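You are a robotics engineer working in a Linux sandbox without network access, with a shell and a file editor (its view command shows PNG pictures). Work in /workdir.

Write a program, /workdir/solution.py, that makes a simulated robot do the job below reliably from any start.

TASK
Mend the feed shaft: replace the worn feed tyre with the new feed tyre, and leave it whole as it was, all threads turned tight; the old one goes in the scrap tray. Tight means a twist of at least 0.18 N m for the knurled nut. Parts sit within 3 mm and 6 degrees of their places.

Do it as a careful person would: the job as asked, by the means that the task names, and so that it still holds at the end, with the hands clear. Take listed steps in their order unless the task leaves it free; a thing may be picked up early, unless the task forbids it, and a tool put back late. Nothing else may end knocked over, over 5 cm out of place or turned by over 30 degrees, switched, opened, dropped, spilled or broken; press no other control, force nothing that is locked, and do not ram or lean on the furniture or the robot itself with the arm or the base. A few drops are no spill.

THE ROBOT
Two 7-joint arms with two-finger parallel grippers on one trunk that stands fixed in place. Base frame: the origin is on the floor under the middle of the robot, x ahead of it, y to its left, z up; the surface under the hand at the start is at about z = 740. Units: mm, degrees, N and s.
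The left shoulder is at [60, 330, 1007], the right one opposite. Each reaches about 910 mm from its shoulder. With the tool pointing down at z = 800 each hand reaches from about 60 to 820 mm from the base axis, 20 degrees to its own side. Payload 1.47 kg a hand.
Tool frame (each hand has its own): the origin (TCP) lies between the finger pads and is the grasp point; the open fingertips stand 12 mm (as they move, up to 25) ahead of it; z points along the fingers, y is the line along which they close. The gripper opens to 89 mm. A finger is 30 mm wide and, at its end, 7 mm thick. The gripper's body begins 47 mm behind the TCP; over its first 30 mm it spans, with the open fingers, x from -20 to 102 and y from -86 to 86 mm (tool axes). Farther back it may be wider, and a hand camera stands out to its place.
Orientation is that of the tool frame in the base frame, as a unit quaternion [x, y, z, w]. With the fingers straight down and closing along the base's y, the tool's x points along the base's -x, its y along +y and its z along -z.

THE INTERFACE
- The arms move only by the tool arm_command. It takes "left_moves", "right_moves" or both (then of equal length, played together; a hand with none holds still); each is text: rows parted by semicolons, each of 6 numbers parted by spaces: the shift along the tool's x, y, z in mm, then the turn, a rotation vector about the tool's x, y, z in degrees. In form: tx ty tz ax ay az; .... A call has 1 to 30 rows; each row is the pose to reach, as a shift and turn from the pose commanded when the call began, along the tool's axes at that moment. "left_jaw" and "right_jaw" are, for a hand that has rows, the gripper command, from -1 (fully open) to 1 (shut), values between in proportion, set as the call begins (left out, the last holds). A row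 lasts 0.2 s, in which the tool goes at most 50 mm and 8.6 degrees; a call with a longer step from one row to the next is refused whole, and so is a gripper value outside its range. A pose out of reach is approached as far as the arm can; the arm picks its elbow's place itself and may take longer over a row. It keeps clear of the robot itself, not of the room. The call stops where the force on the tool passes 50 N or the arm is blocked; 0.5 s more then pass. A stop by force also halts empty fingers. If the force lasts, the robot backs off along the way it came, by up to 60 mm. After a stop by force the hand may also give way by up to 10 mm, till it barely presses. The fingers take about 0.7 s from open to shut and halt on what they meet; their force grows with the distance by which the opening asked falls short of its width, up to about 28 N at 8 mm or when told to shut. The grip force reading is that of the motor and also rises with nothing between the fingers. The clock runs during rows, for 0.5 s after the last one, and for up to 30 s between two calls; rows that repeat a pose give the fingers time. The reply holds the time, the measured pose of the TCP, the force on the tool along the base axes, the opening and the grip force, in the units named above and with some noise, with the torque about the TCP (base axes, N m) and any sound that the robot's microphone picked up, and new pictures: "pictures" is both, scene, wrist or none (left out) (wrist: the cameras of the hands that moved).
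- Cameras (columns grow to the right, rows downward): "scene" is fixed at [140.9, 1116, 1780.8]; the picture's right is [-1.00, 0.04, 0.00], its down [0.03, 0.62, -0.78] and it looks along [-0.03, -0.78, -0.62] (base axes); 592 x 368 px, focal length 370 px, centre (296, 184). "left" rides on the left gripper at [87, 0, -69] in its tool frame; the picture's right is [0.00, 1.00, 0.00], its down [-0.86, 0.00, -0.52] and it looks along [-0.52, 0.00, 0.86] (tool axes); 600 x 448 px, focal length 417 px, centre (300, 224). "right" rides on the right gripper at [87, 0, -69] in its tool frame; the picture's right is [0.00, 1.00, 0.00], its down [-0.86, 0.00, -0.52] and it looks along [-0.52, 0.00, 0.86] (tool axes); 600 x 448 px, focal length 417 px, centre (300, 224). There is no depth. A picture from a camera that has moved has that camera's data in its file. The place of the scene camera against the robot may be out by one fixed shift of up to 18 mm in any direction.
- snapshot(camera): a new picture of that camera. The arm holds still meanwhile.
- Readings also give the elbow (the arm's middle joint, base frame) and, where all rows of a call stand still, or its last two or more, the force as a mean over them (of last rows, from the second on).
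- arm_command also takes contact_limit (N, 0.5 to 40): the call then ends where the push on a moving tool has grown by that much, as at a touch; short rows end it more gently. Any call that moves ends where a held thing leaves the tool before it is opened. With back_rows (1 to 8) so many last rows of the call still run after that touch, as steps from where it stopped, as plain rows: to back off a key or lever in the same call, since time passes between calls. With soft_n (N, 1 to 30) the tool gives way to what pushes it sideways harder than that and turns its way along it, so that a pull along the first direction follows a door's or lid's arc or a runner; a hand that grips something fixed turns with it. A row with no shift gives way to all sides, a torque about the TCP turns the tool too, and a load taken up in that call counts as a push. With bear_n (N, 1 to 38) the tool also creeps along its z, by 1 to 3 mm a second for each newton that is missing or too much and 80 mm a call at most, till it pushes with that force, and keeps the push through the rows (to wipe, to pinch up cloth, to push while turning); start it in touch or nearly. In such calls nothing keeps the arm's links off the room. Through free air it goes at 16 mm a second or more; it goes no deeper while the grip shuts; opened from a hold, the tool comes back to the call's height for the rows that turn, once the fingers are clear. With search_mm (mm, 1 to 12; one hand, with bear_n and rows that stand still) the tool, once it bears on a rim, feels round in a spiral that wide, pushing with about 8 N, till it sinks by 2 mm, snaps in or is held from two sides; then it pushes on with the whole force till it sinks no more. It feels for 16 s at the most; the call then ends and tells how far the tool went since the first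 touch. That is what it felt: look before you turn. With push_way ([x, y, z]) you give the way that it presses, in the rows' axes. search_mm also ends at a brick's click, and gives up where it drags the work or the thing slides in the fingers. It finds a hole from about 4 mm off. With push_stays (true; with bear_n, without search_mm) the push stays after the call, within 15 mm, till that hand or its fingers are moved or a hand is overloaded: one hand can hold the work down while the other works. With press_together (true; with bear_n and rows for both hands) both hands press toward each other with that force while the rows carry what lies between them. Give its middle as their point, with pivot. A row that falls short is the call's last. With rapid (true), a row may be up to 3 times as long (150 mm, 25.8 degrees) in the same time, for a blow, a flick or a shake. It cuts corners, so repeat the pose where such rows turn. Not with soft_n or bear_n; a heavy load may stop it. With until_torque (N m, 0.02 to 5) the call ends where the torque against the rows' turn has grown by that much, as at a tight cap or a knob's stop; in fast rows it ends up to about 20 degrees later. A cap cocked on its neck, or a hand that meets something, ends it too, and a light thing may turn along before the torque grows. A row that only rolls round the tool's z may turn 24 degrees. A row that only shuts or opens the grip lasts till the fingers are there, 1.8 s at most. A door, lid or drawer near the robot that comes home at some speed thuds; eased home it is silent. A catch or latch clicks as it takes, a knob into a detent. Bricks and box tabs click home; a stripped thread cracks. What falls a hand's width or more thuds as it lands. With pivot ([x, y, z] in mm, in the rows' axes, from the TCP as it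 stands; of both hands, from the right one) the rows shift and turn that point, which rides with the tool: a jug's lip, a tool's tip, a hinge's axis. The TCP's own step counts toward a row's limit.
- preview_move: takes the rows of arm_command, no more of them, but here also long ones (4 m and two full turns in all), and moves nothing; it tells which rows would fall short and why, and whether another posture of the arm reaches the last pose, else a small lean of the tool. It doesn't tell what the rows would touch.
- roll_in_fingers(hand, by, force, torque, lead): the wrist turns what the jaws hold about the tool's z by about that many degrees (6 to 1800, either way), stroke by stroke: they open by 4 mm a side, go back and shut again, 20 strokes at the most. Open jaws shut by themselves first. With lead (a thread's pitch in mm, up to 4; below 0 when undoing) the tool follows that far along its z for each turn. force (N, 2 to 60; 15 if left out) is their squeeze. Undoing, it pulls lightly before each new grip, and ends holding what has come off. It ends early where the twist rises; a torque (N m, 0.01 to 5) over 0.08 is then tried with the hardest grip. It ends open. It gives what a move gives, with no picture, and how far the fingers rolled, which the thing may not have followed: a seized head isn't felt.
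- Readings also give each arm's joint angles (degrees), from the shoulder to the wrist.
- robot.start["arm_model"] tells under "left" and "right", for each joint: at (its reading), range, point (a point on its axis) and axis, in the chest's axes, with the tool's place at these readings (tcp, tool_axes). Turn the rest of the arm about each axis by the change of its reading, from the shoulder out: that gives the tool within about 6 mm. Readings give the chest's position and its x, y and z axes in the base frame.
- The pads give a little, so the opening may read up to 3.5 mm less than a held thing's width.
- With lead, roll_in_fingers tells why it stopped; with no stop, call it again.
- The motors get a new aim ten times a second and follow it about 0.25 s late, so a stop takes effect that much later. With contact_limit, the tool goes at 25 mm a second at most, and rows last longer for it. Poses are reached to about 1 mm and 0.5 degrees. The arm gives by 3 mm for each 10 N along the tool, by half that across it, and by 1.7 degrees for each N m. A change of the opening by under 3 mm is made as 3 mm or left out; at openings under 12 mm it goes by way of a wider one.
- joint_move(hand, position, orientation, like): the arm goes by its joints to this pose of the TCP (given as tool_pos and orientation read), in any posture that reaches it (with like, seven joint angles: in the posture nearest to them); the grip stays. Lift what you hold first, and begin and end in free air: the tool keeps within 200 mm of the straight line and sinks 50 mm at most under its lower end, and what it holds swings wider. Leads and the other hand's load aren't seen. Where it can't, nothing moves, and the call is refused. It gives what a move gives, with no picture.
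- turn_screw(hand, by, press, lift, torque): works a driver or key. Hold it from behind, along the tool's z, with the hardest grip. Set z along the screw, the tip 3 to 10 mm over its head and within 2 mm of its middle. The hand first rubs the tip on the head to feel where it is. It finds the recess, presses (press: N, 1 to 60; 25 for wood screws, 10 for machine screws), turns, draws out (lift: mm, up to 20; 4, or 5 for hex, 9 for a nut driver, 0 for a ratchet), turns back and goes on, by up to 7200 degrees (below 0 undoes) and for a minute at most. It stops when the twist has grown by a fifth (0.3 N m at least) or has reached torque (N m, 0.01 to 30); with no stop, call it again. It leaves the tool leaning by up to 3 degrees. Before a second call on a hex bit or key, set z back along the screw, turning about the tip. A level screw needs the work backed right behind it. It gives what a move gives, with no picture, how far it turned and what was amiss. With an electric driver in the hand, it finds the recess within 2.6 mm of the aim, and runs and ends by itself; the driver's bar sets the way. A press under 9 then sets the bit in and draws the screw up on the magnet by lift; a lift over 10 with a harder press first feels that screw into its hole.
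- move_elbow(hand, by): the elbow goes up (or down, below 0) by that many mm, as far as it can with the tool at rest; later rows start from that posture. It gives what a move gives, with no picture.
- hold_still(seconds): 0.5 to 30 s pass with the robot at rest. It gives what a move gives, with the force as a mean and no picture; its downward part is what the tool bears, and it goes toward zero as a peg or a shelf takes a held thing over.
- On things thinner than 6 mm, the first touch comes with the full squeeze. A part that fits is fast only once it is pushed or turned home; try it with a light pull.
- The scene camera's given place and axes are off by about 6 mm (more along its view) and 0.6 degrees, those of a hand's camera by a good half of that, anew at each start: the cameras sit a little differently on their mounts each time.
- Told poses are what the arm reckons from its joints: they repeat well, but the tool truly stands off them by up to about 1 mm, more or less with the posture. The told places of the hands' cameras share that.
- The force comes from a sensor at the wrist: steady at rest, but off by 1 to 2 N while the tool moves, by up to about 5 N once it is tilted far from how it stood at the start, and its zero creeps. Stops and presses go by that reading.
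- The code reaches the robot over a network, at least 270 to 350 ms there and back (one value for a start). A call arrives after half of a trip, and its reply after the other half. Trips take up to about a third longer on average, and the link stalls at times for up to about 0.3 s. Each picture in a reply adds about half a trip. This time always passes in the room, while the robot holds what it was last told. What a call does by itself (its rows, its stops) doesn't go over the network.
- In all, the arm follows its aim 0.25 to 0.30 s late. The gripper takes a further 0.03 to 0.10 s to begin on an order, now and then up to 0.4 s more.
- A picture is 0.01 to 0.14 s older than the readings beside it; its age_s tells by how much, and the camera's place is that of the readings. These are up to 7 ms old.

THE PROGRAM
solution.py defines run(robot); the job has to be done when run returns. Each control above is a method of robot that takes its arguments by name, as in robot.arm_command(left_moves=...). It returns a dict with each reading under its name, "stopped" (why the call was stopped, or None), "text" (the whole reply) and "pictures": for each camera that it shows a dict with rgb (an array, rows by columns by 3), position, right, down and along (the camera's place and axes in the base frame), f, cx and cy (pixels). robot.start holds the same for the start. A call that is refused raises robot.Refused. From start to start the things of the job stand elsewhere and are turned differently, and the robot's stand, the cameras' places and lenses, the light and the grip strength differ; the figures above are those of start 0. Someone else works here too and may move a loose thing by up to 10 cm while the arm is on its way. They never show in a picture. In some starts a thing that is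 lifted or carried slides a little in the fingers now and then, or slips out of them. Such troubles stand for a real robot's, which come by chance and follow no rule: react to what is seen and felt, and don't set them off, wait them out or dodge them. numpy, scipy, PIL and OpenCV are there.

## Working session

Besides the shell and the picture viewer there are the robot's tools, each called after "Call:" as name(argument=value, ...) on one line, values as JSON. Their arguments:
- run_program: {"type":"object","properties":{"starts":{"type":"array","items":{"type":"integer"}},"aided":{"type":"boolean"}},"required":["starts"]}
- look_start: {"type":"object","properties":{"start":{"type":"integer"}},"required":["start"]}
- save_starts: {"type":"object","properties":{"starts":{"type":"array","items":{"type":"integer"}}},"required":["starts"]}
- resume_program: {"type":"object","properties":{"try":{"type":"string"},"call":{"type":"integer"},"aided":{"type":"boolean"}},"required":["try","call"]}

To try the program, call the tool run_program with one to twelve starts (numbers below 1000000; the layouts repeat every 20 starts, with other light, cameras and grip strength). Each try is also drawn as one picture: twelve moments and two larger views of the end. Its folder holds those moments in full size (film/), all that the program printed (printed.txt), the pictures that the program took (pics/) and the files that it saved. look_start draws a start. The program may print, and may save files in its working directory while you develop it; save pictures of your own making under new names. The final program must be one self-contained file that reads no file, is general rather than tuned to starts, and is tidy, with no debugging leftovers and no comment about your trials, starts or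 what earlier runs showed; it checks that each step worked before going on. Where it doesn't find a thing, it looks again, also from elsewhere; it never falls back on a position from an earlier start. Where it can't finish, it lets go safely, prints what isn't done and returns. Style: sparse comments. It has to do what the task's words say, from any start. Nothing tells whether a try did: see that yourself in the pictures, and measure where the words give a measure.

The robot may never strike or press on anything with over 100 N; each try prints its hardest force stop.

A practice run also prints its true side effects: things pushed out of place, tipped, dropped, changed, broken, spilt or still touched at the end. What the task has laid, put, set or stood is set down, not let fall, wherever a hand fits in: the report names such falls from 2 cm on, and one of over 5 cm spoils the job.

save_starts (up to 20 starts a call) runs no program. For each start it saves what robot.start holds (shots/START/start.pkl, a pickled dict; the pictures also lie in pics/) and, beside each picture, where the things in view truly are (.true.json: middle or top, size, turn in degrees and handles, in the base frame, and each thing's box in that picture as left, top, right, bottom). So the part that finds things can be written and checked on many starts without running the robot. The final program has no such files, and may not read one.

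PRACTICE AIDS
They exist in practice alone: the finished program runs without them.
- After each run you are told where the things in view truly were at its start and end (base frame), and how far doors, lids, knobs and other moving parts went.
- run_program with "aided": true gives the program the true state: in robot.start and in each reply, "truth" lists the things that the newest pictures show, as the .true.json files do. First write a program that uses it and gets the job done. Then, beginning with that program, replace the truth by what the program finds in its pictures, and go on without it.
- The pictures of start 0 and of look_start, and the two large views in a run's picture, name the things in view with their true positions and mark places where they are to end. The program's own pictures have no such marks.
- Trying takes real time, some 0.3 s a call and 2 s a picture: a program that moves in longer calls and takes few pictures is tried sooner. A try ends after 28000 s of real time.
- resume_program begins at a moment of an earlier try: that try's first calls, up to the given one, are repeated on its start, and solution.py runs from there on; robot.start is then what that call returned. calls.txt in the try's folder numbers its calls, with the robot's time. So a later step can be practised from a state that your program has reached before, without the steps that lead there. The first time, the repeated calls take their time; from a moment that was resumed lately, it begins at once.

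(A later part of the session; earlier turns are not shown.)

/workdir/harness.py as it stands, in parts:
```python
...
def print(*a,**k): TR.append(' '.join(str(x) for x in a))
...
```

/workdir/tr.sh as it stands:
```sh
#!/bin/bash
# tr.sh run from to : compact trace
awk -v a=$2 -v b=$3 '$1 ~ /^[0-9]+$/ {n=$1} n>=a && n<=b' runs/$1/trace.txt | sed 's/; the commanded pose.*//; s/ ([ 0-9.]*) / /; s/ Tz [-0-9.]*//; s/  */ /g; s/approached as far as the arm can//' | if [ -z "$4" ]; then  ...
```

Call:
run_program(starts=[140,141,142,143,144,145,146,147,148,149,150,151])

```text
start 140: the program ran to its end; ended at 593 s after 319 calls; force stops 0; side effects: none; picture: runs/022_start140/film.png
truly, at the start (base frame, mm): drive gear middle [605.0, 40.0, 774.0], turned -90.0 degrees; new feed tyre middle [567.0, 367.0, 752.0], turned 36.0 degrees; long spacer middle [605.0, 40.0, 831.0], turned -90.0 degrees; guide disc middle [605.0, 40.0, 850.0], turned -90.0 degrees; brass bush middle [605.0, 40.0, 864.0], turned -90.0 degrees; knurled nut middle [605.0, 40.0, 879.0], turned -90.0 degrees; worn feed tyre middle [605.0, 40.0, 806.0], turned -90.0 degrees; scrap tray inside top [677.0, -124.0, 743.0], turned -96.0 degrees; shaft holder middle [605.0, 40.0, 813.0], turned -90.0 degrees
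truly, at the end (base frame, mm): drive gear middle [605.0, 40.0, 774.0], turned -90.0 degrees; new feed tyre middle [605.0, 40.0, 806.0], turned -3.0 degrees; guide disc middle [605.0, 40.0, 850.0], turned -90.0 degrees; knurled nut middle [605.0, 40.0, 879.0], turned 111.0 degrees; worn feed tyre middle [676.0, -127.0, 756.0], turned -106.0 degrees
the feed shaft is mended

start 141: the program ran to its end; ended at 557 s after 297 calls; force stops 0; side effects: none; picture: runs/022_start141/film.png
truly, at the start (base frame, mm): drive gear middle [505.0, -110.0, 774.0], turned -90.0 degrees; new feed tyre middle [525.0, 117.0, 752.0], turned 108.0 degrees; long spacer middle [505.0, -110.0, 831.0], turned -90.0 degrees; guide disc middle [505.0, -110.0, 850.0], turned -90.0 degrees; brass bush middle [505.0, -110.0, 864.0], turned -90.0 degrees; knurled nut middle [505.0, -110.0, 879.0], turned -90.0 degrees; worn feed tyre middle [505.0, -110.0, 806.0], turned -90.0 degrees; scrap tray inside top [594.0, -265.0, 743.0], turned -95.0 degrees; shaft holder middle [505.0, -110.0, 813.0], turned -90.0 degrees; scrap tray middle [594.0, -265.0, 754.0], turned -95.0 degrees
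truly, at the end (base frame, mm): drive gear middle [505.0, -110.0, 774.0], turned -90.0 degrees; new feed tyre middle [505.0, -111.0, 806.0], turned 90.0 degrees; long spacer middle [505.0, -110.0, 831.0], turned -88.0 degrees; guide disc middle [505.0, -109.0, 850.0], turned -89.0 degrees; brass bush middle [505.0, -110.0, 864.0], turned -89.0 degrees; knurled nut middle [505.0, -110.0, 879.0], turned -38.0 degrees; worn feed tyre middle [594.0, -269.0, 756.0], turned -110.0 degrees; scrap tray inside top [594.0, -265.0, 743.0], turned -95.0 degrees
the feed shaft is mended

start 142: the program ran to its end; ended at 518 s after 289 calls; force stops 0; side effects: none; picture: runs/022_start142/film.png
truly, at the start (base frame, mm): drive gear middle [605.0, -10.0, 774.0], turned -90.0 degrees; new feed tyre middle [609.0, 192.0, 752.0], turned 118.0 degrees; long spacer middle [605.0, -10.0, 831.0], turned -90.0 degrees; guide disc middle [605.0, -10.0, 850.0], turned -90.0 degrees; brass bush middle [605.0, -10.0, 864.0], turned -90.0 degrees; knurled nut middle [605.0, -10.0, 879.0], turned -90.0 degrees; worn feed tyre middle [605.0, -10.0, 806.0], turned -90.0 degrees; scrap tray inside top [684.0, -182.0, 743.0], turned -88.0 degrees
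truly, at the end (base frame, mm): drive gear middle [605.0, -10.0, 774.0], turned -90.0 degrees; new feed tyre middle [605.0, -10.0, 806.0], turned 104.0 degrees; long spacer middle [605.0, -10.0, 831.0], turned -90.0 degrees; guide disc middle [605.0, -10.0, 850.0], turned -90.0 degrees; brass bush middle [605.0, -10.0, 864.0], turned -88.0 degrees; knurled nut middle [605.0, -10.0, 879.0], turned 97.0 degrees; worn feed tyre middle [688.0, -182.0, 756.0], turned -107.0 degrees; scrap tray inside top [684.0, -182.0, 743.0], turned -88.0 degrees
the feed shaft is mended

start 143: the program ran to its end; ended at 533 s after 289 calls; force stops 0; side effects: none; picture: runs/022_start143/film.png
truly, at the start (base frame, mm): drive gear middle [555.0, -10.0, 774.0], turned -90.0 degrees; new feed tyre middle [544.0, 209.0, 752.0], turned -38.0 degrees; long spacer middle [555.0, -10.0, 831.0], turned -90.0 degrees; guide disc middle [555.0, -10.0, 850.0], turned -90.0 degrees; brass bush middle [555.0, -10.0, 864.0], turned -90.0 degrees; knurled nut middle [555.0, -10.0, 879.0], turned -90.0 degrees; worn feed tyre middle [555.0, -10.0, 806.0], turned -90.0 degrees; scrap tray inside top [655.0, -193.0, 743.0], turned -92.0 degrees; shaft holder middle [555.0, -10.0, 813.0], turned -90.0 degrees; scrap tray middle [655.0, -193.0, 754.0], turned -92.0 degrees
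truly, at the end (base frame, mm): drive gear middle [555.0, -10.0, 774.0], turned -90.0 degrees; new feed tyre middle [555.0, -10.0, 806.0], turned -53.0 degrees; long spacer middle [555.0, -10.0, 831.0], turned -81.0 degrees; guide disc middle [555.0, -10.0, 850.0], turned -105.0 degrees; brass bush middle [555.0, -10.0, 864.0], turned -90.0 degrees; knurled nut middle [555.0, -10.0, 879.0], turned 123.0 degrees; worn feed tyre middle [658.0, -195.0, 756.0], turned -94.0 degrees; scrap tray inside top [655.0, -193.0, 743.0], turned -92.0 degrees
the feed shaft is mended

start 144: the program ran to its end; ended at 519 s after 293 calls; force stops 0; side effects: none; picture: runs/022_start144/film.png
truly, at the start (base frame, mm): drive gear middle [555.0, -60.0, 774.0], turned -90.0 degrees; new feed tyre middle [537.0, 145.0, 752.0], turned 96.0 degrees; long spacer middle [555.0, -60.0, 831.0], turned -90.0 degrees; guide disc middle [555.0, -60.0, 850.0], turned -90.0 degrees; brass bush middle [555.0, -60.0, 864.0], turned -90.0 degrees; knurled nut middle [555.0, -60.0, 879.0], turned -90.0 degrees; worn feed tyre middle [555.0, -60.0, 806.0], turned -90.0 degrees; scrap tray inside top [670.0, -212.0, 743.0], turned -89.0 degrees; shaft holder middle [555.0, -60.0, 813.0], turned -90.0 degrees
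truly, at the end (base frame, mm): drive gear middle [555.0, -60.0, 774.0], turned -90.0 degrees; new feed tyre middle [554.0, -60.0, 806.0], turned 80.0 degrees; long spacer middle [555.0, -59.0, 831.0], turned -87.0 degrees; guide disc middle [555.0, -60.0, 850.0], turned -90.0 degrees; brass bush middle [554.0, -60.0, 864.0], turned -88.0 degrees; knurled nut middle [555.0, -60.0, 879.0], turned 63.0 degrees; worn feed tyre middle [671.0, -210.0, 756.0], turned -92.0 degrees; scrap tray inside top [670.0, -212.0, 743.0], turned -89.0 degrees
the feed shaft is mended

start 145: the program ran to its end; ended at 546 s after 292 calls; force stops 0; side effects: none; picture: runs/022_start145/film.png
truly, at the start (base frame, mm): drive gear middle [605.0, -160.0, 774.0], turned -90.0 degrees; short spacer middle [605.0, -160.0, 787.0], turned -90.0 degrees; new feed tyre middle [591.0, -26.0, 752.0], turned 38.0 degrees; guide disc middle [605.0, -160.0, 850.0], turned -90.0 degrees; knurled nut middle [605.0, -160.0, 879.0], turned -90.0 degrees; worn feed tyre middle [605.0, -160.0, 806.0], turned -90.0 degrees; scrap tray inside top [677.0, -333.0, 743.0], turned -82.0 degrees; shaft holder middle [605.0, -160.0, 813.0], turned -90.0 degrees; scrap tray middle [677.0, -333.0, 754.0], turned -82.0 degrees
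truly, at the end (base frame, mm): drive gear middle [605.0, -160.0, 774.0], turned -90.0 degrees; short spacer middle [605.0, -160.0, 787.0], turned -90.0 degrees; new feed tyre middle [605.0, -160.0, 806.0], turned 25.0 degrees; guide disc middle [605.0, -159.0, 850.0], turned -95.0 degrees; knurled nut middle [605.0, -160.0, 879.0], turned 85.0 degrees; worn feed tyre middle [674.0, -328.0, 756.0], turned -93.0 degrees; scrap tray inside top [677.0, -333.0, 743.0], turned -82.0 degrees
the feed shaft is mended

start 146: the program ran to its end; ended at 560 s after 307 calls; force stops 0; side effects: none; picture: runs/022_start146/film.png
truly, at the start (base frame, mm): drive gear middle [605.0, -110.0, 774.0], turned -90.0 degrees; new feed tyre middle [635.0, -3.0, 752.0], turned 136.0 degrees; long spacer middle [605.0, -110.0, 831.0], turned -90.0 degrees; guide disc middle [605.0, -110.0, 850.0], turned -90.0 degrees; brass bush middle [605.0, -110.0, 864.0], turned -90.0 degrees; knurled nut middle [605.0, -110.0, 879.0], turned -90.0 degrees; worn feed tyre middle [605.0, -110.0, 806.0], turned -90.0 degrees; scrap tray inside top [687.0, -278.0, 743.0], turned -112.0 degrees; scrap tray middle [687.0, -278.0, 754.0], turned -112.0 degrees; shaft holder middle [605.0, -110.0, 813.0], turned -90.0 degrees
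truly, at the end (base frame, mm): drive gear middle [604.0, -110.0, 774.0], turned -90.0 degrees; new feed tyre middle [605.0, -110.0, 806.0], turned 129.0 degrees; long spacer middle [605.0, -109.0, 831.0], turned -90.0 degrees; guide disc middle [605.0, -110.0, 850.0], turned -90.0 degrees; brass bush middle [605.0, -109.0, 864.0], turned -90.0 degrees; worn feed tyre middle [688.0, -278.0, 756.0], turned -93.0 degrees; scrap tray inside top [687.0, -278.0, 743.0], turned -112.0 degrees
truly, parts that move: brown carton back bottom flap turns from 90 (shut) to 0 (open) degrees: 0 at the start, 0 to 0 on the way, 0 at the end
the feed shaft is mended

start 147: the program ran to its end; ended at 576 s after 312 calls; force stops 0; side effects: none; picture: runs/022_start147/film.png
truly, at the start (base frame, mm): drive gear middle [505.0, -110.0, 774.0], turned -90.0 degrees; new feed tyre middle [512.0, 81.0, 752.0], turned 107.0 degrees; long spacer middle [505.0, -110.0, 831.0], turned -90.0 degrees; guide disc middle [505.0, -110.0, 850.0], turned -90.0 degrees; brass bush middle [505.0, -110.0, 864.0], turned -90.0 degrees; knurled nut middle [505.0, -110.0, 879.0], turned -90.0 degrees; worn feed tyre middle [505.0, -110.0, 806.0], turned -90.0 degrees; scrap tray inside top [596.0, -283.0, 743.0], turned -93.0 degrees; shaft holder middle [505.0, -110.0, 813.0], turned -90.0 degrees; scrap tray middle [596.0, -283.0, 754.0], turned -93.0 degrees
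truly, at the end (base frame, mm): drive gear middle [504.0, -110.0, 774.0], turned -90.0 degrees; new feed tyre middle [504.0, -110.0, 806.0], turned 84.0 degrees; long spacer middle [504.0, -110.0, 831.0], turned -89.0 degrees; guide disc middle [504.0, -110.0, 850.0], turned -88.0 degrees; brass bush middle [504.0, -110.0, 864.0], turned -88.0 degrees; knurled nut middle [504.0, -110.0, 879.0], turned -22.0 degrees; worn feed tyre middle [598.0, -283.0, 756.0], turned -111.0 degrees; scrap tray inside top [596.0, -283.0, 743.0], turned -93.0 degrees
truly, parts that move: brown carton back bottom flap turns from 90 (shut) to 0 (open) degrees: 0 at the start, 0 to 0 on the way, 0 at the end
setback: the new feed tyre is no longer where it was
the feed shaft is mended

start 148: the program ran to its end; ended at 578 s after 309 calls; force stops 0; side effects: none; picture: runs/022_start148/film.png
truly, at the start (base frame, mm): drive gear middle [605.0, -10.0, 774.0], turned -90.0 degrees; new feed tyre middle [635.0, 157.0, 752.0], turned -97.0 degrees; long spacer middle [605.0, -10.0, 831.0], turned -90.0 degrees; guide disc middle [605.0, -10.0, 850.0], turned -90.0 degrees; brass bush middle [605.0, -10.0, 864.0], turned -90.0 degrees; knurled nut middle [605.0, -10.0, 879.0], turned -90.0 degrees; worn feed tyre middle [605.0, -10.0, 806.0], turned -90.0 degrees; scrap tray inside top [697.0, -170.0, 743.0], turned -85.0 degrees; shaft holder middle [605.0, -10.0, 813.0], turned -90.0 degrees
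truly, at the end (base frame, mm): drive gear middle [605.0, -10.0, 774.0], turned -90.0 degrees; new feed tyre middle [605.0, -10.0, 806.0], turned -107.0 degrees; long spacer middle [605.0, -10.0, 831.0], turned -90.0 degrees; guide disc middle [605.0, -10.0, 850.0], turned -90.0 degrees; brass bush middle [605.0, -10.0, 864.0], turned -89.0 degrees; knurled nut middle [605.0, -10.0, 879.0], turned 91.0 degrees; worn feed tyre middle [699.0, -165.0, 756.0], turned -91.0 degrees; scrap tray inside top [697.0, -170.0, 743.0], turned -85.0 degrees
the feed shaft is mended

start 149: the program ran to its end; ended at 531 s after 291 calls; force stops 0; side effects: none; picture: runs/022_start149/film.png
truly, at the start (base frame, mm): drive gear middle [505.0, -10.0, 774.0], turned -90.0 degrees; new feed tyre middle [543.0, 238.0, 752.0], turned -158.0 degrees; long spacer middle [505.0, -10.0, 831.0], turned -90.0 degrees; guide disc middle [505.0, -10.0, 850.0], turned -90.0 degrees; brass bush middle [505.0, -10.0, 864.0], turned -90.0 degrees; knurled nut middle [505.0, -10.0, 879.0], turned -90.0 degrees; worn feed tyre middle [505.0, -10.0, 806.0], turned -90.0 degrees; scrap tray inside top [584.0, -168.0, 743.0], turned -102.0 degrees; shaft holder middle [505.0, -10.0, 813.0], turned -90.0 degrees; scrap tray middle [584.0, -168.0, 754.0], turned -102.0 degrees
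truly, at the end (base frame, mm): drive gear middle [505.0, -10.0, 774.0], turned -90.0 degrees; new feed tyre middle [505.0, -10.0, 806.0], turned -172.0 degrees; long spacer middle [505.0, -10.0, 831.0], turned -90.0 degrees; guide disc middle [504.0, -10.0, 850.0], turned -89.0 degrees; brass bush middle [505.0, -10.0, 864.0], turned -83.0 degrees; knurled nut middle [505.0, -10.0, 879.0], turned 56.0 degrees; worn feed tyre middle [586.0, -166.0, 756.0], turned -109.0 degrees; scrap tray inside top [584.0, -168.0, 743.0], turned -102.0 degrees
the feed shaft is mended

start 150: the program ran to its end; ended at 563 s after 314 calls; force stops 0; side effects: none; picture: runs/022_start150/film.png
truly, at the start (base frame, mm): drive gear middle [605.0, -110.0, 774.0], turned -90.0 degrees; short spacer middle [605.0, -110.0, 787.0], turned -90.0 degrees; new feed tyre middle [651.0, 135.0, 752.0], turned 159.0 degrees; long spacer middle [605.0, -110.0, 831.0], turned -90.0 degrees; guide disc middle [605.0, -110.0, 850.0], turned -90.0 degrees; brass bush middle [605.0, -110.0, 864.0], turned -90.0 degrees; knurled nut middle [605.0, -110.0, 879.0], turned -90.0 degrees; worn feed tyre middle [605.0, -110.0, 806.0], turned -90.0 degrees; scrap tray inside top [730.0, -289.0, 743.0], turned -83.0 degrees; shaft holder middle [605.0, -110.0, 813.0], turned -90.0 degrees; scrap tray middle [730.0, -289.0, 754.0], turned -83.0 degrees
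truly, at the end (base frame, mm): drive gear middle [605.0, -110.0, 774.0], turned -90.0 degrees; short spacer middle [605.0, -109.0, 787.0], turned -90.0 degrees; new feed tyre middle [605.0, -110.0, 806.0], turned 143.0 degrees; guide disc middle [605.0, -109.0, 850.0], turned -91.0 degrees; knurled nut middle [605.0, -110.0, 879.0], turned 134.0 degrees; worn feed tyre middle [726.0, -295.0, 756.0], turned -94.0 degrees; scrap tray inside top [730.0, -289.0, 743.0], turned -83.0 degrees
setback: the brass bush is no longer where it was
the feed shaft is mended

start 151: the program ran to its end; ended at 625 s after 348 calls; force stops 0; side effects: none; picture: runs/022_start151/film.png
truly, at the start (base frame, mm): drive gear middle [505.0, -160.0, 774.0], turned -90.0 degrees; new feed tyre middle [514.0, 26.0, 752.0], turned 157.0 degrees; long spacer middle [505.0, -160.0, 831.0], turned -90.0 degrees; guide disc middle [505.0, -160.0, 850.0], turned -90.0 degrees; brass bush middle [505.0, -160.0, 864.0], turned -90.0 degrees; knurled nut middle [505.0, -160.0, 879.0], turned -90.0 degrees; worn feed tyre middle [505.0, -160.0, 806.0], turned -90.0 degrees; scrap tray inside top [603.0, -322.0, 743.0], turned -98.0 degrees; shaft holder middle [505.0, -160.0, 813.0], turned -90.0 degrees
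truly, at the end (base frame, mm): drive gear middle [504.0, -160.0, 774.0], turned -103.0 degrees; new feed tyre middle [504.0, -160.0, 806.0], turned 127.0 degrees; long spacer middle [505.0, -160.0, 831.0], turned -104.0 degrees; guide disc middle [505.0, -160.0, 850.0], turned -104.0 degrees; brass bush middle [505.0, -160.0, 864.0], turned -104.0 degrees; knurled nut middle [505.0, -160.0, 879.0], turned 169.0 degrees; worn feed tyre middle [593.0, -322.0, 756.0], turned -96.0 degrees; scrap tray inside top [603.0, -322.0, 743.0], turned -98.0 degrees
setback: the knurled nut doesn't get tight
the feed shaft is mended
```

```bash
cd /workdir && ls runs/022_start151 runs/022_start151/film; ls runs/022_start151/pics | tail -12; tail -62 runs/022_start151/calls.txt | cut -c1-220
```

```text
runs/022_start151:
calls.txt
film
film.png
pics
printed.txt
solution.py

runs/022_start151/film:
00_0s.png
01_22s.png
02_58s.png
03_83s.png
04_109s.png
05_152s.png
06_194s.png
07_271s.png
08_340s.png
09_422s.png
10_581s.png
11_625s.png
374_right.json
374_right.png
376_right.json
376_right.png
380_right.json
380_right.png
385_right.json
385_right.png
394_right.json
394_right.png
396_right.json
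396_right.png
287 503.5 s arm_command
288 503.9 s snapshot
289 505.1 s arm_command
290 510.8 s arm_command
291 514.9 s arm_command
292 515.3 s snapshot
293 516.6 s arm_command
294 521.9 s arm_command
295 526.1 s arm_command
296 526.5 s snapshot
297 527.7 s arm_command
298 536.3 s arm_command
299 540.4 s arm_command
300 540.7 s snapshot
301 542.0 s arm_command
302 551.0 s arm_command
303 552.2 s arm_command
304 555.4 s arm_command
305 555.7 s snapshot
306 557.0 s arm_command
307 558.2 s arm_command
308 560.8 s arm_command
309 562.5 s arm_command
310 564.2 s arm_command
311 565.9 s arm_command
312 568.3 s arm_command
313 570.7 s arm_command
314 572.3 s arm_command
315 574.0 s arm_command
316 575.6 s arm_command
317 577.3 s arm_command
318 579.0 s arm_command
319 580.8 s arm_command
320 582.4 s arm_command
321 584.2 s arm_command
322 585.8 s arm_command
323 587.9 s arm_command
324 589.1 s arm_command
325 592.8 s arm_command
326 593.1 s snapshot
327 594.4 s arm_command
328 594.8 s snapshot
329 596.1 s arm_command
330 597.9 s arm_command
331 599.2 s arm_command
332 599.6 s snapshot
333 600.9 s arm_command
334 602.6 s arm_command
335 603.8 s arm_command
336 605.5 s arm_command
337 605.9 s snapshot
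338 607.2 s arm_command
339 608.5 s arm_command
340 611.7 s arm_command
341 613.4 s arm_command
342 614.6 s arm_command
343 615.9 s arm_command
344 618.5 s arm_command
345 618.9 s snapshot
346 621.1 s arm_command
347 621.5 s snapshot
348 624.7 s arm_command
```

View /workdir/runs/022_start151/film.png

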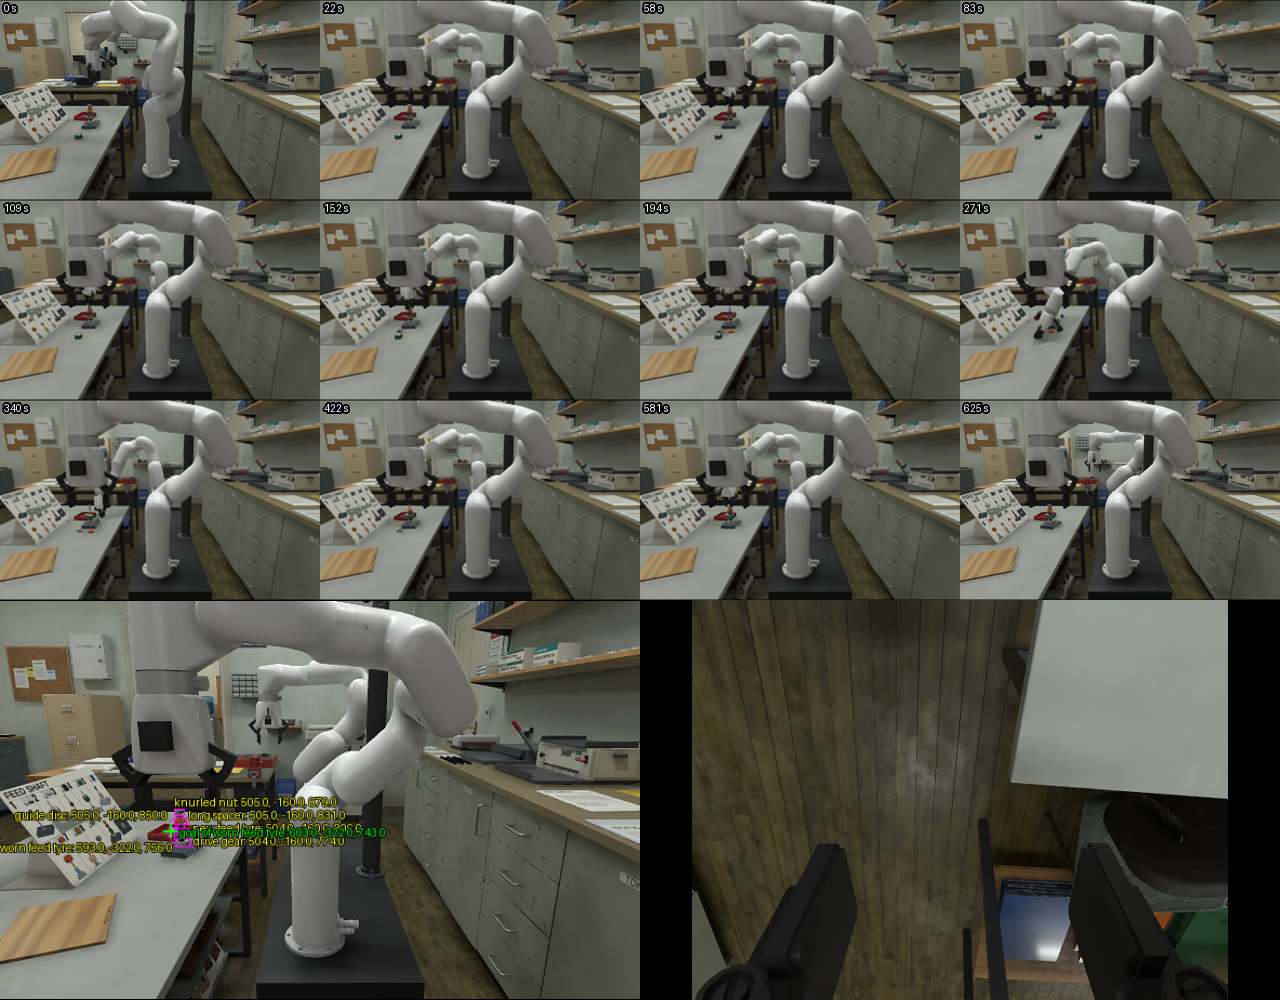

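```bash
cd /workdir && cat > solution.py <<'EOF'
def show(r,k):
    T={t['name']:t for t in (r.get('truth') or [])}
    print(k,round(r['t'],1),r['right_tool_pos'],'F',r['right_wrist_force'],'T',r['right_wrist_torque'],'w',r['right_grip_width'],'g',r['right_grasp_force'],'q7',r['right_joint angles'][6],{n:T[n].get('yaw') for n in ('shaft holder','drive gear','knurled nut','guide disc') if n in T},r.get('stopped'))
def run(robot):
    show(robot.start,'start')
    for k in range(14):
        r=robot.arm_command(right_moves='0 0 0 0 0 0; 0 0 0 0 0 1; 0 0 0 0 0 2; 0 0 0 0 0 3',right_jaw=1.0,pictures='both')
        show(r,k)
    r=robot.hold_still(seconds=2); show(r,'still')
    r=robot.arm_command(right_moves='0 0 0 0 0 0',right_jaw=0.1,pictures='both'); show(r,'open')
EOF
```

```text
(no output)
```

Call:
resume_program(try="022_start151", call=308, aided=true)

```text
start 151: the program ran to its end; ended at 596 s after 16 calls; force stops 0; side effects: none; picture: runs/023_start151/film.png
truly, at the start (base frame, mm): drive gear middle [505.0, -160.0, 774.0], turned -90.0 degrees; new feed tyre middle [514.0, 26.0, 752.0], turned 157.0 degrees; long spacer middle [505.0, -160.0, 831.0], turned -90.0 degrees; guide disc middle [505.0, -160.0, 850.0], turned -90.0 degrees; brass bush middle [505.0, -160.0, 864.0], turned -90.0 degrees; knurled nut middle [505.0, -160.0, 879.0], turned -90.0 degrees; worn feed tyre middle [505.0, -160.0, 806.0], turned -90.0 degrees; scrap tray inside top [603.0, -322.0, 743.0], turned -98.0 degrees; shaft holder middle [505.0, -160.0, 813.0], turned -90.0 degrees
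truly, at the end (base frame, mm): drive gear middle [504.0, -160.0, 774.0], turned -106.0 degrees; new feed tyre middle [504.0, -160.0, 806.0], turned 125.0 degrees; long spacer middle [505.0, -160.0, 831.0], turned -107.0 degrees; guide disc middle [505.0, -160.0, 850.0], turned -107.0 degrees; brass bush middle [505.0, -160.0, 864.0], turned -106.0 degrees; knurled nut middle [504.0, -160.0, 879.0], turned 170.0 degrees; worn feed tyre middle [593.0, -322.0, 756.0], turned -96.0 degrees; scrap tray inside top [603.0, -322.0, 743.0], turned -98.0 degrees; shaft holder middle [504.0, -160.0, 813.0], turned -106.0 degrees; scrap tray middle [603.0, -322.0, 754.0], turned -98.0 degrees; leaflet middle [805.0, -102.0, 873.0], turned -88.0 degrees
c': -91.0} None
3 569.3 [503.6, -160.9, 898.1] F [1.7, 0.4, 0.2] T [0.01, 0.01, 0.13] w 28.5 g 27.6 q7 -71.0 {'shaft holder': -90.0, 'drive gear': -90.0, 'knurled nut': -171.0, 'guide disc': -91.0} None
4 572.0 [503.6, -161.0, 898.0] F [0.6, -2.1, -1.7] T [0.01, -0.02, 0.12] w 28.1 g 27.5 q7 -67.8 {'shaft holder': -90.0, 'drive gear': -90.0, 'knurled nut': -171.0, 'guide disc': -91.0} None
5 574.0 [503.4, -160.5, 897.9] F [0.7, -0.6, -3.1] T [-0.01, 0.02, 0.1] w 27.7 g 28.6 q7 -65.2 {'shaft holder': -90.0, 'drive gear': -91.0, 'knurled nut': -171.0, 'guide disc': -91.0} None
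6 575.9 [503.4, -160.6, 897.9] F [-0.1, -0.1, -3.0] T [0.0, 0.02, 0.13] w 27.7 g 27.3 q7 -62.3 {'shaft holder': -90.0, 'drive gear': -91.0, 'knurled nut': -171.0, 'guide disc': -91.0} None
7 577.9 [503.3, -160.7, 898.0] F [0.1, -0.3, -3.1] T [0.04, 0.01, 0.26] w 27.3 g 28.2 q7 -59.1 {'shaft holder': -91.0, 'drive gear': -91.0, 'knurled nut': -172.0, 'guide disc': -91.0} None
8 579.9 [503.2, -160.7, 898.0] F [-1.5, -1.4, -2.3] T [0.04, -0.03, 0.19] w 27.3 g 28.0 q7 -56.0 {'shaft holder': -92.0, 'drive gear': -92.0, 'knurled nut': -175.0, 'guide disc': -93.0} None
9 581.9 [504.2, -160.5, 898.1] F [1.2, 0.9, -3.8] T [-0.04, -0.08, 0.04] w 27.3 g 28.0 q7 -52.8 {'shaft holder': -95.0, 'drive gear': -95.0, 'knurled nut': -178.0, 'guide disc': -96.0} None
10 583.9 [503.7, -160.9, 897.8] F [-0.2, -1.6, -2.9] T [0.06, 0.08, 0.18] w 27.3 g 27.4 q7 -49.9 {'shaft holder': -97.0, 'drive gear': -97.0, 'knurled nut': 179.0, 'guide disc': -98.0} None
11 585.8 [504.0, -159.8, 898.0] F [-0.8, 1.2, -3.3] T [-0.1, -0.02, 0.01] w 27.3 g 28.2 q7 -46.9 {'shaft holder': -100.0, 'drive gear': -100.0, 'knurled nut': 177.0, 'guide disc': -101.0} None
12 587.8 [504.3, -161.6, 898.1] F [2.2, -1.5, -3.6] T [-0.08, -0.06, 0.13] w 27.3 g 27.7 q7 -44.0 {'shaft holder': -103.0, 'drive gear': -103.0, 'knurled nut': 174.0, 'guide disc': -104.0} None
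13 589.7 [502.8, -160.4, 898.1] F [-2.9, -1.6, -1.9] T [0.07, -0.02, 0.0] w 27.3 g 27.8 q7 -40.7 {'shaft holder': -106.0, 'drive gear': -106.0, 'knurled nut': 171.0, 'guide disc': -107.0} None
still 592.8 [503.4, -160.6, 897.8] F [-3.0, -1.1, -1.9] T [-0.05, 0.06, 0.01] w 27.3 g 27.9 q7 -40.6 {'shaft holder': -106.0, 'drive gear': -106.0, 'knurled nut': 170.0, 'guide disc': -107.0} None
open 595.3 [503.5, -160.5, 895.7] F [0.0, -0.2, 0.0] T [0.01, 0.0, -0.01] w 40.6 g 0.0 q7 -40.5 {'shaft holder': -106.0, 'drive gear': -106.0, 'knurled nut': 170.0, 'guide disc': -107.0} None
```

```bash
cd /workdir; cat runs/023_start151/printed.txt | cut -c1-220; for f in runs/01[6-8]_*/trace.txt runs/021_*/trace.txt; do echo -n "$(dirname $f | cut -c6-) "; grep "tighten>roll" $f | sed 's/.*F\[[^,]*, [^,]*, \([^]]*\)\] Tz \([-0-9.]*\) w\([0-9.]*\).*/(Fz \1 T \2 w\3)/' | tr '\n' ' '; echo; done
```

```text
start 560.8 [503.8, -160.8, 898.7] F [0.9, 0.3, 0.1] T [0.04, 0.1, -0.14] w 28.5 g 27.9 q7 -82.3 {'shaft holder': -90.0, 'drive gear': -90.0, 'knurled nut': -167.0, 'guide disc': -91.0} stopped in row 5 (right hand): the
0 562.5 [503.8, -160.7, 898.7] F [-1.0, -1.1, 0.7] T [0.01, 0.0, 0.23] w 28.5 g 28.0 q7 -79.9 {'shaft holder': -90.0, 'drive gear': -90.0, 'knurled nut': -169.0, 'guide disc': -91.0} None
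1 564.5 [503.8, -160.9, 898.6] F [-0.4, -1.0, 0.2] T [0.0, -0.01, 0.22] w 28.5 g 28.0 q7 -76.8 {'shaft holder': -90.0, 'drive gear': -90.0, 'knurled nut': -170.0, 'guide disc': -91.0} None
2 566.6 [503.8, -161.0, 898.4] F [-0.1, -0.7, 0.0] T [0.0, 0.02, 0.17] w 28.5 g 27.5 q7 -73.6 {'shaft holder': -90.0, 'drive gear': -90.0, 'knurled nut': -170.0, 'guide disc': -91.0} None
3 569.3 [503.6, -160.9, 898.1] F [1.7, 0.4, 0.2] T [0.01, 0.01, 0.13] w 28.5 g 27.6 q7 -71.0 {'shaft holder': -90.0, 'drive gear': -90.0, 'knurled nut': -171.0, 'guide disc': -91.0} None
4 572.0 [503.6, -161.0, 898.0] F [0.6, -2.1, -1.7] T [0.01, -0.02, 0.12] w 28.1 g 27.5 q7 -67.8 {'shaft holder': -90.0, 'drive gear': -90.0, 'knurled nut': -171.0, 'guide disc': -91.0} None
5 574.0 [503.4, -160.5, 897.9] F [0.7, -0.6, -3.1] T [-0.01, 0.02, 0.1] w 27.7 g 28.6 q7 -65.2 {'shaft holder': -90.0, 'drive gear': -91.0, 'knurled nut': -171.0, 'guide disc': -91.0} None
6 575.9 [503.4, -160.6, 897.9] F [-0.1, -0.1, -3.0] T [0.0, 0.02, 0.13] w 27.7 g 27.3 q7 -62.3 {'shaft holder': -90.0, 'drive gear': -91.0, 'knurled nut': -171.0, 'guide disc': -91.0} None
7 577.9 [503.3, -160.7, 898.0] F [0.1, -0.3, -3.1] T [0.04, 0.01, 0.26] w 27.3 g 28.2 q7 -59.1 {'shaft holder': -91.0, 'drive gear': -91.0, 'knurled nut': -172.0, 'guide disc': -91.0} None
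8 579.9 [503.2, -160.7, 898.0] F [-1.5, -1.4, -2.3] T [0.04, -0.03, 0.19] w 27.3 g 28.0 q7 -56.0 {'shaft holder': -92.0, 'drive gear': -92.0, 'knurled nut': -175.0, 'guide disc': -93.0} None
9 581.9 [504.2, -160.5, 898.1] F [1.2, 0.9, -3.8] T [-0.04, -0.08, 0.04] w 27.3 g 28.0 q7 -52.8 {'shaft holder': -95.0, 'drive gear': -95.0, 'knurled nut': -178.0, 'guide disc': -96.0} None
10 583.9 [503.7, -160.9, 897.8] F [-0.2, -1.6, -2.9] T [0.06, 0.08, 0.18] w 27.3 g 27.4 q7 -49.9 {'shaft holder': -97.0, 'drive gear': -97.0, 'knurled nut': 179.0, 'guide disc': -98.0} None
11 585.8 [504.0, -159.8, 898.0] F [-0.8, 1.2, -3.3] T [-0.1, -0.02, 0.01] w 27.3 g 28.2 q7 -46.9 {'shaft holder': -100.0, 'drive gear': -100.0, 'knurled nut': 177.0, 'guide disc': -101.0} None
12 587.8 [504.3, -161.6, 898.1] F [2.2, -1.5, -3.6] T [-0.08, -0.06, 0.13] w 27.3 g 27.7 q7 -44.0 {'shaft holder': -103.0, 'drive gear': -103.0, 'knurled nut': 174.0, 'guide disc': -104.0} None
13 589.7 [502.8, -160.4, 898.1] F [-2.9, -1.6, -1.9] T [0.07, -0.02, 0.0] w 27.3 g 27.8 q7 -40.7 {'shaft holder': -106.0, 'drive gear': -106.0, 'knurled nut': 171.0, 'guide disc': -107.0} None
still 592.8 [503.4, -160.6, 897.8] F [-3.0, -1.1, -1.9] T [-0.05, 0.06, 0.01] w 27.3 g 27.9 q7 -40.6 {'shaft holder': -106.0, 'drive gear': -106.0, 'knurled nut': 170.0, 'guide disc': -107.0} None
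open 595.3 [503.5, -160.5, 895.7] F [0.0, -0.2, 0.0] T [0.01, 0.0, -0.01] w 40.6 g 0.0 q7 -40.5 {'shaft holder': -106.0, 'drive gear': -106.0, 'knurled nut': 170.0, 'guide disc': -107.0} None
016_start0 (Fz 0.4 T -0.14 w28.4) (Fz -0.1 T 0.23 w28.4) 
016_start17 (Fz 0.2 T -0.11 w27.2) (Fz 0.4 T 0.24 w27.2) (Fz 0.2 T 0.27 w27.2) 
016_start18 (Fz 0.3 T -0.05 w28.3) (Fz 0.1 T 0.19 w28.3) (Fz 0.2 T 0.24 w28.3) (Fz 0.4 T 0.29 w28.3) 
016_start19 (Fz -0.3 T -0.14 w27.2) (Fz -0.2 T 0.22 w27.2) (Fz -0.3 T 0.26 w27.2) 
017_start20 (Fz -0.2 T -0.16 w28.5) (Fz -0.3 T 0.21 w28.5) (Fz -0.4 T 0.15 w28.5) (Fz -0.2 T 0.13 w28.0) (Fz -1.8 T 0.05 w28.0) (Fz -3.5 T 0.03 w27.5) (Fz -3.7 T 0.18 w27.2) (Fz -3.8 T 0.22 w27.2) (Fz -3.4 T 0.26 w27.2) 
017_start21 (Fz -0.2 T -0.09 w27.2) (Fz -0.1 T 0.2 w27.2) (Fz 0.0 T 0.27 w27.2) 
017_start22 (Fz 0.1 T -0.15 w27.2) (Fz 0.2 T 0.18 w27.2) (Fz 0.3 T 0.26 w27.2) 
017_start23 (Fz 0.8 T -0.16 w27.3) (Fz 0.8 T 0.19 w27.3) (Fz 0.9 T 0.23 w27.3) 
017_start24 (Fz 0.6 T -0.02 w27.1) (Fz -0.6 T 0.23 w27.1) 
017_start25 (Fz 1.2 T -0.13 w28.4) (Fz 0.2 T 0.19 w28.4) (Fz 1.1 T 0.33 w28.4) 
017_start26 (Fz 0.7 T 0.0 w27.6) (Fz 0.4 T 0.27 w27.6) 
017_start27 (Fz 0.5 T -0.07 w28.0) (Fz 0.3 T 0.24 w28.0) (Fz 0.2 T 0.29 w28.0) 
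017_start28 (Fz 0.0 T -0.2 w27.1) (Fz 0.2 T 0.25 w27.1) 
017_start35 (Fz 0.7 T -0.07 w27.2) (Fz 0.5 T 0.24 w27.2) (Fz 0.5 T 0.25 w27.2) 
017_start37 (Fz 0.4 T -0.14 w27.2) (Fz 0.3 T 0.13 w27.2) (Fz 1.0 T 0.3 w27.2) 
017_start39 (Fz 0.2 T -0.08 w27.6) (Fz 1.2 T 0.29 w27.6) 
018_start13 (Fz -0.1 T 0.01 w27.6) (Fz 0.6 T 0.24 w27.6) (Fz -0.4 T 0.27 w27.6) 
018_start21 (Fz 0.1 T -0.08 w28.6) (Fz -0.3 T 0.24 w28.6) 
018_start24 (Fz 0.7 T -0.13 w27.1) (Fz -0.1 T 0.18 w27.1) (Fz -0.2 T 0.21 w27.1) (Fz -0.2 T 0.29 w27.1) 
018_start39 (Fz -0.1 T -0.09 w27.2) (Fz -0.2 T 0.2 w27.2) (Fz -0.4 T 0.25 w27.2) 
021_start12 (Fz -0.9 T -0.11 w27.2) (Fz -1.0 T 0.21 w27.2) (Fz -1.0 T 0.31 w27.2) 
021_start19 (Fz -0.2 T -0.11 w28.0) (Fz 0.5 T 0.25 w28.0) 
021_start2 (Fz 0.3 T -0.17 w27.2) (Fz 0.6 T 0.22 w27.2) (Fz 0.3 T 0.26 w27.2) 
021_start9 (Fz -0.8 T -0.14 w27.2) (Fz -0.6 T 0.26 w27.2) 
```

```bash
cd /workdir && cat > solution.py <<'EOF'
import numpy as np
def show(r,k):
    T={t['name']:t for t in (r.get('truth') or [])}
    print(k,round(r['t'],1),r['right_tool_pos'],'F',r['right_wrist_force'],'T',r['right_wrist_torque'],'w',r['right_grip_width'],'q7',r['right_joint angles'][6],[T[n].get('yaw') for n in ('shaft holder','knurled nut') if n in T],(r.get('stopped') or '')[:20], 'HEARD' if 'heard' in r['text'] else '')
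def rows(deg,down,n): return '; '.join(f'0 0 {down*k/n:.3f} 0 0 {deg*k/n:.3f}' for k in range(n+1))
def run(robot):
    show(robot.start,'start')
    r=robot.arm_command(right_moves=rows(0,2.0,1),right_jaw=1.0); show(r,'push')
    r=robot.arm_command(right_moves=rows(45,0.15,23),right_jaw=1.0,until_torque=0.2,pictures='both'); show(r,'roll')
    for k in range(14):
        down=0.25*(7-r['right_wrist_force'][2])
        r=robot.arm_command(right_moves=rows(3,down,3),right_jaw=1.0,pictures='both')
        show(r,k)
        if r['right_wrist_torque'][2]>0.36: break
    r=robot.arm_command(right_moves='0 0 0 0 0 0',right_jaw=0.1,pictures='both'); show(r,'open')
EOF
```

```text
(no output)
```

Call:
resume_program(try="022_start151", call=307, aided=true)

```text
start 151: the program ran to its end; ended at 590 s after 16 calls; force stops 0; side effects: none; picture: runs/024_start151/film.png
truly, at the start (base frame, mm): drive gear middle [505.0, -160.0, 774.0], turned -90.0 degrees; new feed tyre middle [514.0, 26.0, 752.0], turned 157.0 degrees; long spacer middle [505.0, -160.0, 831.0], turned -90.0 degrees; guide disc middle [505.0, -160.0, 850.0], turned -90.0 degrees; brass bush middle [505.0, -160.0, 864.0], turned -90.0 degrees; knurled nut middle [505.0, -160.0, 879.0], turned -90.0 degrees; worn feed tyre middle [505.0, -160.0, 806.0], turned -90.0 degrees; scrap tray inside top [603.0, -322.0, 743.0], turned -98.0 degrees; shaft holder middle [505.0, -160.0, 813.0], turned -90.0 degrees
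truly, at the end (base frame, mm): drive gear middle [504.0, -161.0, 774.0], turned -90.0 degrees; new feed tyre middle [504.0, -160.0, 806.0], turned 140.0 degrees; long spacer middle [505.0, -160.0, 831.0], turned -91.0 degrees; guide disc middle [505.0, -161.0, 850.0], turned -91.0 degrees; brass bush middle [505.0, -160.0, 864.0], turned -91.0 degrees; knurled nut middle [505.0, -160.0, 879.0], turned 178.0 degrees; worn feed tyre middle [593.0, -322.0, 756.0], turned -96.0 degrees; scrap tray inside top [603.0, -322.0, 743.0], turned -98.0 degrees; shaft holder middle [505.0, -160.0, 813.0], turned -90.0 degrees; scrap tray middle [603.0, -322.0, 754.0], turned -98.0 degrees; leaflet middle [805.0, -102.0, 873.0], turned -88.0 degrees
start 558.2 [503.8, -160.8, 898.9] F [-0.5, -0.3, -0.1] T [0.06, 0.05, -0.04] w 28.5 q7 -89.3 [-90.0, -160.0]  
push 559.5 [503.8, -160.8, 898.9] F [-1.7, -1.1, 4.2] T [0.0, 0.13, 0.0] w 28.5 q7 -89.3 [-90.0, -160.0]  
roll 562.1 [503.8, -160.8, 898.8] F [0.7, 0.1, 0.1] T [0.09, 0.01, -0.14] w 28.5 q7 -82.7 [-90.0, -166.0] stopped in row 5 (ri 
0 564.1 [503.8, -160.8, 898.8] F [-1.6, -1.4, 4.3] T [0.0, 0.04, 0.21] w 28.5 q7 -80.3 [-90.0, -168.0]  
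1 566.1 [503.8, -160.7, 898.4] F [-1.4, -1.3, 3.8] T [0.01, 0.06, 0.14] w 28.5 q7 -77.0 [-90.0, -168.0]  
2 568.0 [503.9, -160.6, 897.8] F [-2.4, -1.6, 5.7] T [-0.01, 0.07, 0.11] w 28.5 q7 -74.4 [-90.0, -169.0]  
3 569.9 [503.9, -160.5, 897.5] F [-1.5, -1.0, 4.1] T [-0.01, 0.07, 0.13] w 28.1 q7 -71.1 [-90.0, -169.0]  
4 571.9 [503.8, -160.2, 897.3] F [-2.5, -1.3, 5.8] T [0.0, 0.09, 0.07] w 28.1 q7 -67.9 [-90.0, -169.0]  
5 573.9 [503.8, -160.1, 897.1] F [-2.8, -1.0, 5.9] T [0.0, 0.08, 0.02] w 27.7 q7 -64.9 [-90.0, -169.0]  
6 575.9 [503.8, -160.2, 897.0] F [-2.5, -1.1, 5.8] T [0.0, 0.09, 0.2] w 27.3 q7 -62.4 [-90.0, -169.0]  
7 577.9 [503.8, -160.1, 897.0] F [-2.5, -1.0, 5.8] T [0.01, 0.12, 0.25] w 27.3 q7 -59.3 [-90.0, -171.0]  
8 579.9 [503.8, -160.2, 896.9] F [-3.5, -1.7, 7.7] T [0.0, 0.12, 0.29] w 27.3 q7 -56.8 [-90.0, -173.0]  
9 581.9 [503.9, -160.2, 896.8] F [-2.7, -1.6, 5.9] T [0.1, 0.1, 0.29] w 27.3 q7 -53.6 [-90.0, -175.0]  
10 583.8 [503.9, -160.0, 896.8] F [-3.2, -2.0, 7.4] T [0.07, 0.12, 0.34] w 27.3 q7 -50.5 [-90.0, -178.0]  
11 585.8 [504.0, -160.1, 896.6] F [-1.9, -1.9, 5.8] T [0.06, 0.14, 0.33] w 27.3 q7 -47.8 [-90.0, -180.0]  
12 587.9 [504.1, -160.1, 896.5] F [-2.6, -1.1, 7.3] T [0.09, 0.21, 0.41] w 27.7 q7 -44.8 [-90.0, 178.0]  
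open 589.9 [504.0, -160.1, 896.5] F [-0.1, -0.2, 0.0] T [0.02, -0.01, -0.01] w 40.6 q7 -44.6 [-90.0, 178.0]
```

```bash
cd /workdir && for f in runs/01[6-8]_*/trace.txt runs/021_*/trace.txt; do echo -n "$(dirname $f | cut -c6-) "; grep "unscrew>roll" $f | head -2 | sed 's/.*F\[[^,]*, [^,]*, \([^]]*\)\] Tz \([-0-9.]*\) w\([0-9.]*\).*/(Fz \1 T \2 w\3)/' | tr '\n' ' '; grep "\* holder" $f | head -5 | awk '{printf "%s ", $(NF-2)}' ; echo; done; ./tr.sh 021_start2 10 32 q 190
```

```text
016_start0 (Fz 0.0 T -0.03 w27.6) (Fz 0.0 T 0.03 w27.6) -179.95 179.92 -179.8 -179.9 -179.86 
016_start17 (Fz 0.1 T -0.03 w28.5) (Fz 1.8 T -0.01 w28.5) -0.26 -0.21 -0.27 -0.25 -0.22 
016_start18 (Fz 0.0 T -0.03 w28.3) (Fz 0.0 T -0.02 w28.3) 0.2 0.24 0.27 0.23 [0.81 
016_start19 (Fz -0.1 T 0.0 w27.6) (Fz 0.6 T 0.02 w27.6) 179.98 -179.99 179.97 179.88 -179.98 
017_start20 (Fz -0.2 T 0.0 w27.2) (Fz 0.0 T -0.02 w27.2) -179.77 -179.79 -179.63 -179.58 -179.62 
017_start21 (Fz 0.3 T 0.01 w27.5) (Fz -0.5 T 0.02 w27.2) -179.63 -179.68 -179.62 -179.64 -179.71 
017_start22 (Fz 0.4 T -0.04 w27.2) (Fz 0.5 T -0.03 w27.2) -0.21 -0.26 -0.12 -0.05 0.09 
017_start23 (Fz 0.7 T -0.03 w27.3) (Fz 0.6 T 0.01 w27.3) 179.81 -179.97 -179.77 -179.73 -179.75 
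017_start24 (Fz 2.3 T -0.04 w28.4) (Fz 2.0 T -0.04 w28.4) 0.71 0.71 0.66 0.71 0.65 
017_start25 (Fz 0.2 T -0.03 w27.5) (Fz -0.4 T -0.01 w27.5) -0.2 -0.18 [0.84 0.32 0.02 
017_start26 (Fz 0.6 T -0.01 w28.4) (Fz 0.2 T 0.02 w28.4) -0.51 -0.27 [0.93 -0.09 -0.21 
017_start27 (Fz 0.6 T -0.02 w27.2) (Fz -1.2 T -0.03 w27.2) 0.26 0.22 0.17 0.22 0.23 
017_start28 (Fz 0.2 T -0.01 w27.1) (Fz 0.1 T -0.03 w27.1) -0.19 -0.17 -0.84 -1.1 [0.82 
017_start35 (Fz 0.7 T -0.02 w28.0) (Fz 0.6 T 0.03 w28.0) 0.22 0.21 0.49 0.43 0.21 
017_start37 (Fz 0.3 T -0.03 w28.0) (Fz 0.6 T 0.02 w28.0) 0.07 0.13 0.22 0.28 0.27 
017_start39 (Fz 0.4 T 0.0 w28.4) (Fz -1.2 T 0.0 w28.4) 179.76 179.75 179.83 179.83 179.79 
018_start13 (Fz 0.0 T -0.02 w27.2) (Fz -0.1 T -0.02 w27.2) -179.77 -179.67 -179.57 -179.58 -179.61 
018_start21 (Fz -0.3 T -0.03 w27.2) (Fz -1.6 T 0.03 w27.2) -179.73 -179.75 -179.76 -179.78 -179.81 
018_start24 (Fz 0.3 T -0.01 w28.4) (Fz -0.2 T -0.02 w28.4) 0.39 0.37 [0.85 0.44 0.26 
018_start39 (Fz 0.0 T -0.03 w28.4) (Fz 0.0 T 0.03 w28.4) -179.96 179.99 -179.97 -179.93 -179.91 
021_start12 (Fz -0.2 T -0.03 w27.6) (Fz 0.1 T 0.02 w27.6) 0.28 0.43 0.65 0.65 0.98 
021_start19 (Fz 0.0 T -0.03 w28.0) (Fz 0.7 T -0.02 w27.6) -0.2 -0.21 -0.23 -0.24 -0.39 
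021_start2 (Fz -2.1 T 0.0 w27.2) (Fz -2.4 T -0.03 w27.2) -0.11 0.02 0.24 0.23 0.19 
021_start9 (Fz -0.2 T -0.03 w27.2) (Fz 0.0 T -0.03 w27.2) -0.32 -0.34 -0.06 -0.69 -1.16 
 10 21.3 r look_from>rise>move [576.3, -3.8, 944.2] F[0.2, -0.1, 0.1] w88.8 q[51, 31, -26, 81, 14, 70, -146] 
 11 22.4 r calibrate>look_from>move [605.4, -8.5, 941.5] F[-0.2, 0.0, 0.0] w88.8 q[47, 36, -25, 73, 15, 73, -148] 
 12 look#4 right calibrate>look_from>look
 * calibration right [ 0.74 -0.89 0.74 -0.09 -0.45 -0. ] [605.61 -9.89 740.79] [0.8 0.81 0.84 0.82]
 13 25.2 r visit_holder>look_from>move [605.4, -10.3, 942.2] F[-0.1, -0.1, 0.0] w60.1 q[47, 36, -25, 74, 15, 73, -148] 
 14 look#5 right visit_holder>look_from>look
 * holder [605.49 -9.86 740.79] -0.11 [0.91 0.93]
 * gap knurled nut 1.02 0.82
 15 26.8 r take_off>surround>move [605.8, -10.3, 929.4] F[-0.1, 0.1, 0.1] w42.0 q[47, 36, -25, 75, 15, 71, -148] 
 16 look#6 right take_off>surround>look
 * holder [605.55 -10.19 740.79] 0.02 [0.92 0.94]
 17 28.4 r take_off>surround>move [605.7, -10.3, 924.0] F[0.1, 0.2, 0.6] w42.0 q[47, 36, -24, 76, 15, 70, -148] 
 18 30.3 r take_off>surround>move [605.6, -10.0, 898.7] F[0.0, 0.0, 0.2] w42.0 q[47, 37, -24, 78, 15, 67, -148] 
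 19 34.2 r unscrew>wind>roll [605.4, -9.5, 899.4] F[-0.2, 0.4, -0.1] w38.8 q[71, 58, -71, 75, 55, 82, 137] 
 20 look#7 right unscrew>wind>look
 * holder [605.33 -10.17 740.79] 0.24 [0.89 0.91]
 * gap knurled nut 0.98 0.85
 21 35.8 r unscrew>wind>move [605.3, -9.8, 899.1] F[0.1, 0.2, 0.0] w38.8 q[71, 58, -71, 75, 54, 82, 136] 
 22 39.0 r take_off>unscrew>roll [605.0, -9.9, 898.9] F[0.0, 0.0, -2.1] w27.2 q[70, 56, -68, 75, 51, 80, 108] 
 23 42.5 r take_off>unscrew>roll [605.1, -9.8, 899.8] F[-0.3, 1.6, -2.4] w27.2 q[49, 38, -27, 78, 17, 67, -139] 
 24 46.6 r unscrew>wind>roll [605.6, -10.8, 901.2] F[0.1, 0.0, -0.1] w40.5 q[71, 58, -72, 75, 55, 83, 138] 
 25 look#8 right unscrew>wind>look [knurled nut [605.0, -10.0, 880.0] tilt 0 yaw -162.0]
 * holder [605.33 -10.23 740.79] 0.23 [0.87 0.88]
 * gap knurled nut 1.91 0.88
 26 49.0 r unscrew>wind>move [605.5, -10.5, 900.3] F[-0.1, 0.1, 0.0] w40.5 q[71, 58, -72, 75, 55, 83, 138] 
 27 51.7 r take_off>unscrew>roll [605.1, -10.1, 900.5] F[0.1, 0.1, 0.3] w28.0 q[70, 55, -67, 75, 50, 80, 109] 
 28 55.1 r take_off>unscrew>roll [604.8, -9.8, 901.3] F[-0.2, 1.0, 0.4] w28.0 q[49, 38, -27, 78, 17, 67, -139] 
 29 59.0 r unscrew>wind>roll [604.6, -9.7, 901.1] F[-0.3, 0.4, 0.0] w39.6 q[71, 58, -72, 75, 55, 83, 138] 
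 30 look#9 right unscrew>wind>look [knurled nut [605.0, -10.0, 881.0] tilt 0 yaw 132.0]
 * holder [605.33 -10.17 740.79] 0.19 [0.79 0.88]
 * gap knurled nut 2.93 0.86
 31 60.6 r unscrew>wind>move [605.0, -10.0, 901.6] F[0.0, 0.2, 0.0] w40.0 q[71, 58, -72, 75, 55, 83, 138] 
 32 64.5 r take_off>unscrew>roll [605.2, -9.9, 902.6] F[-0.3, 1.6, 0.3] w28.4 q[49, 38, -27, 78, 18, 68, -138] 
```

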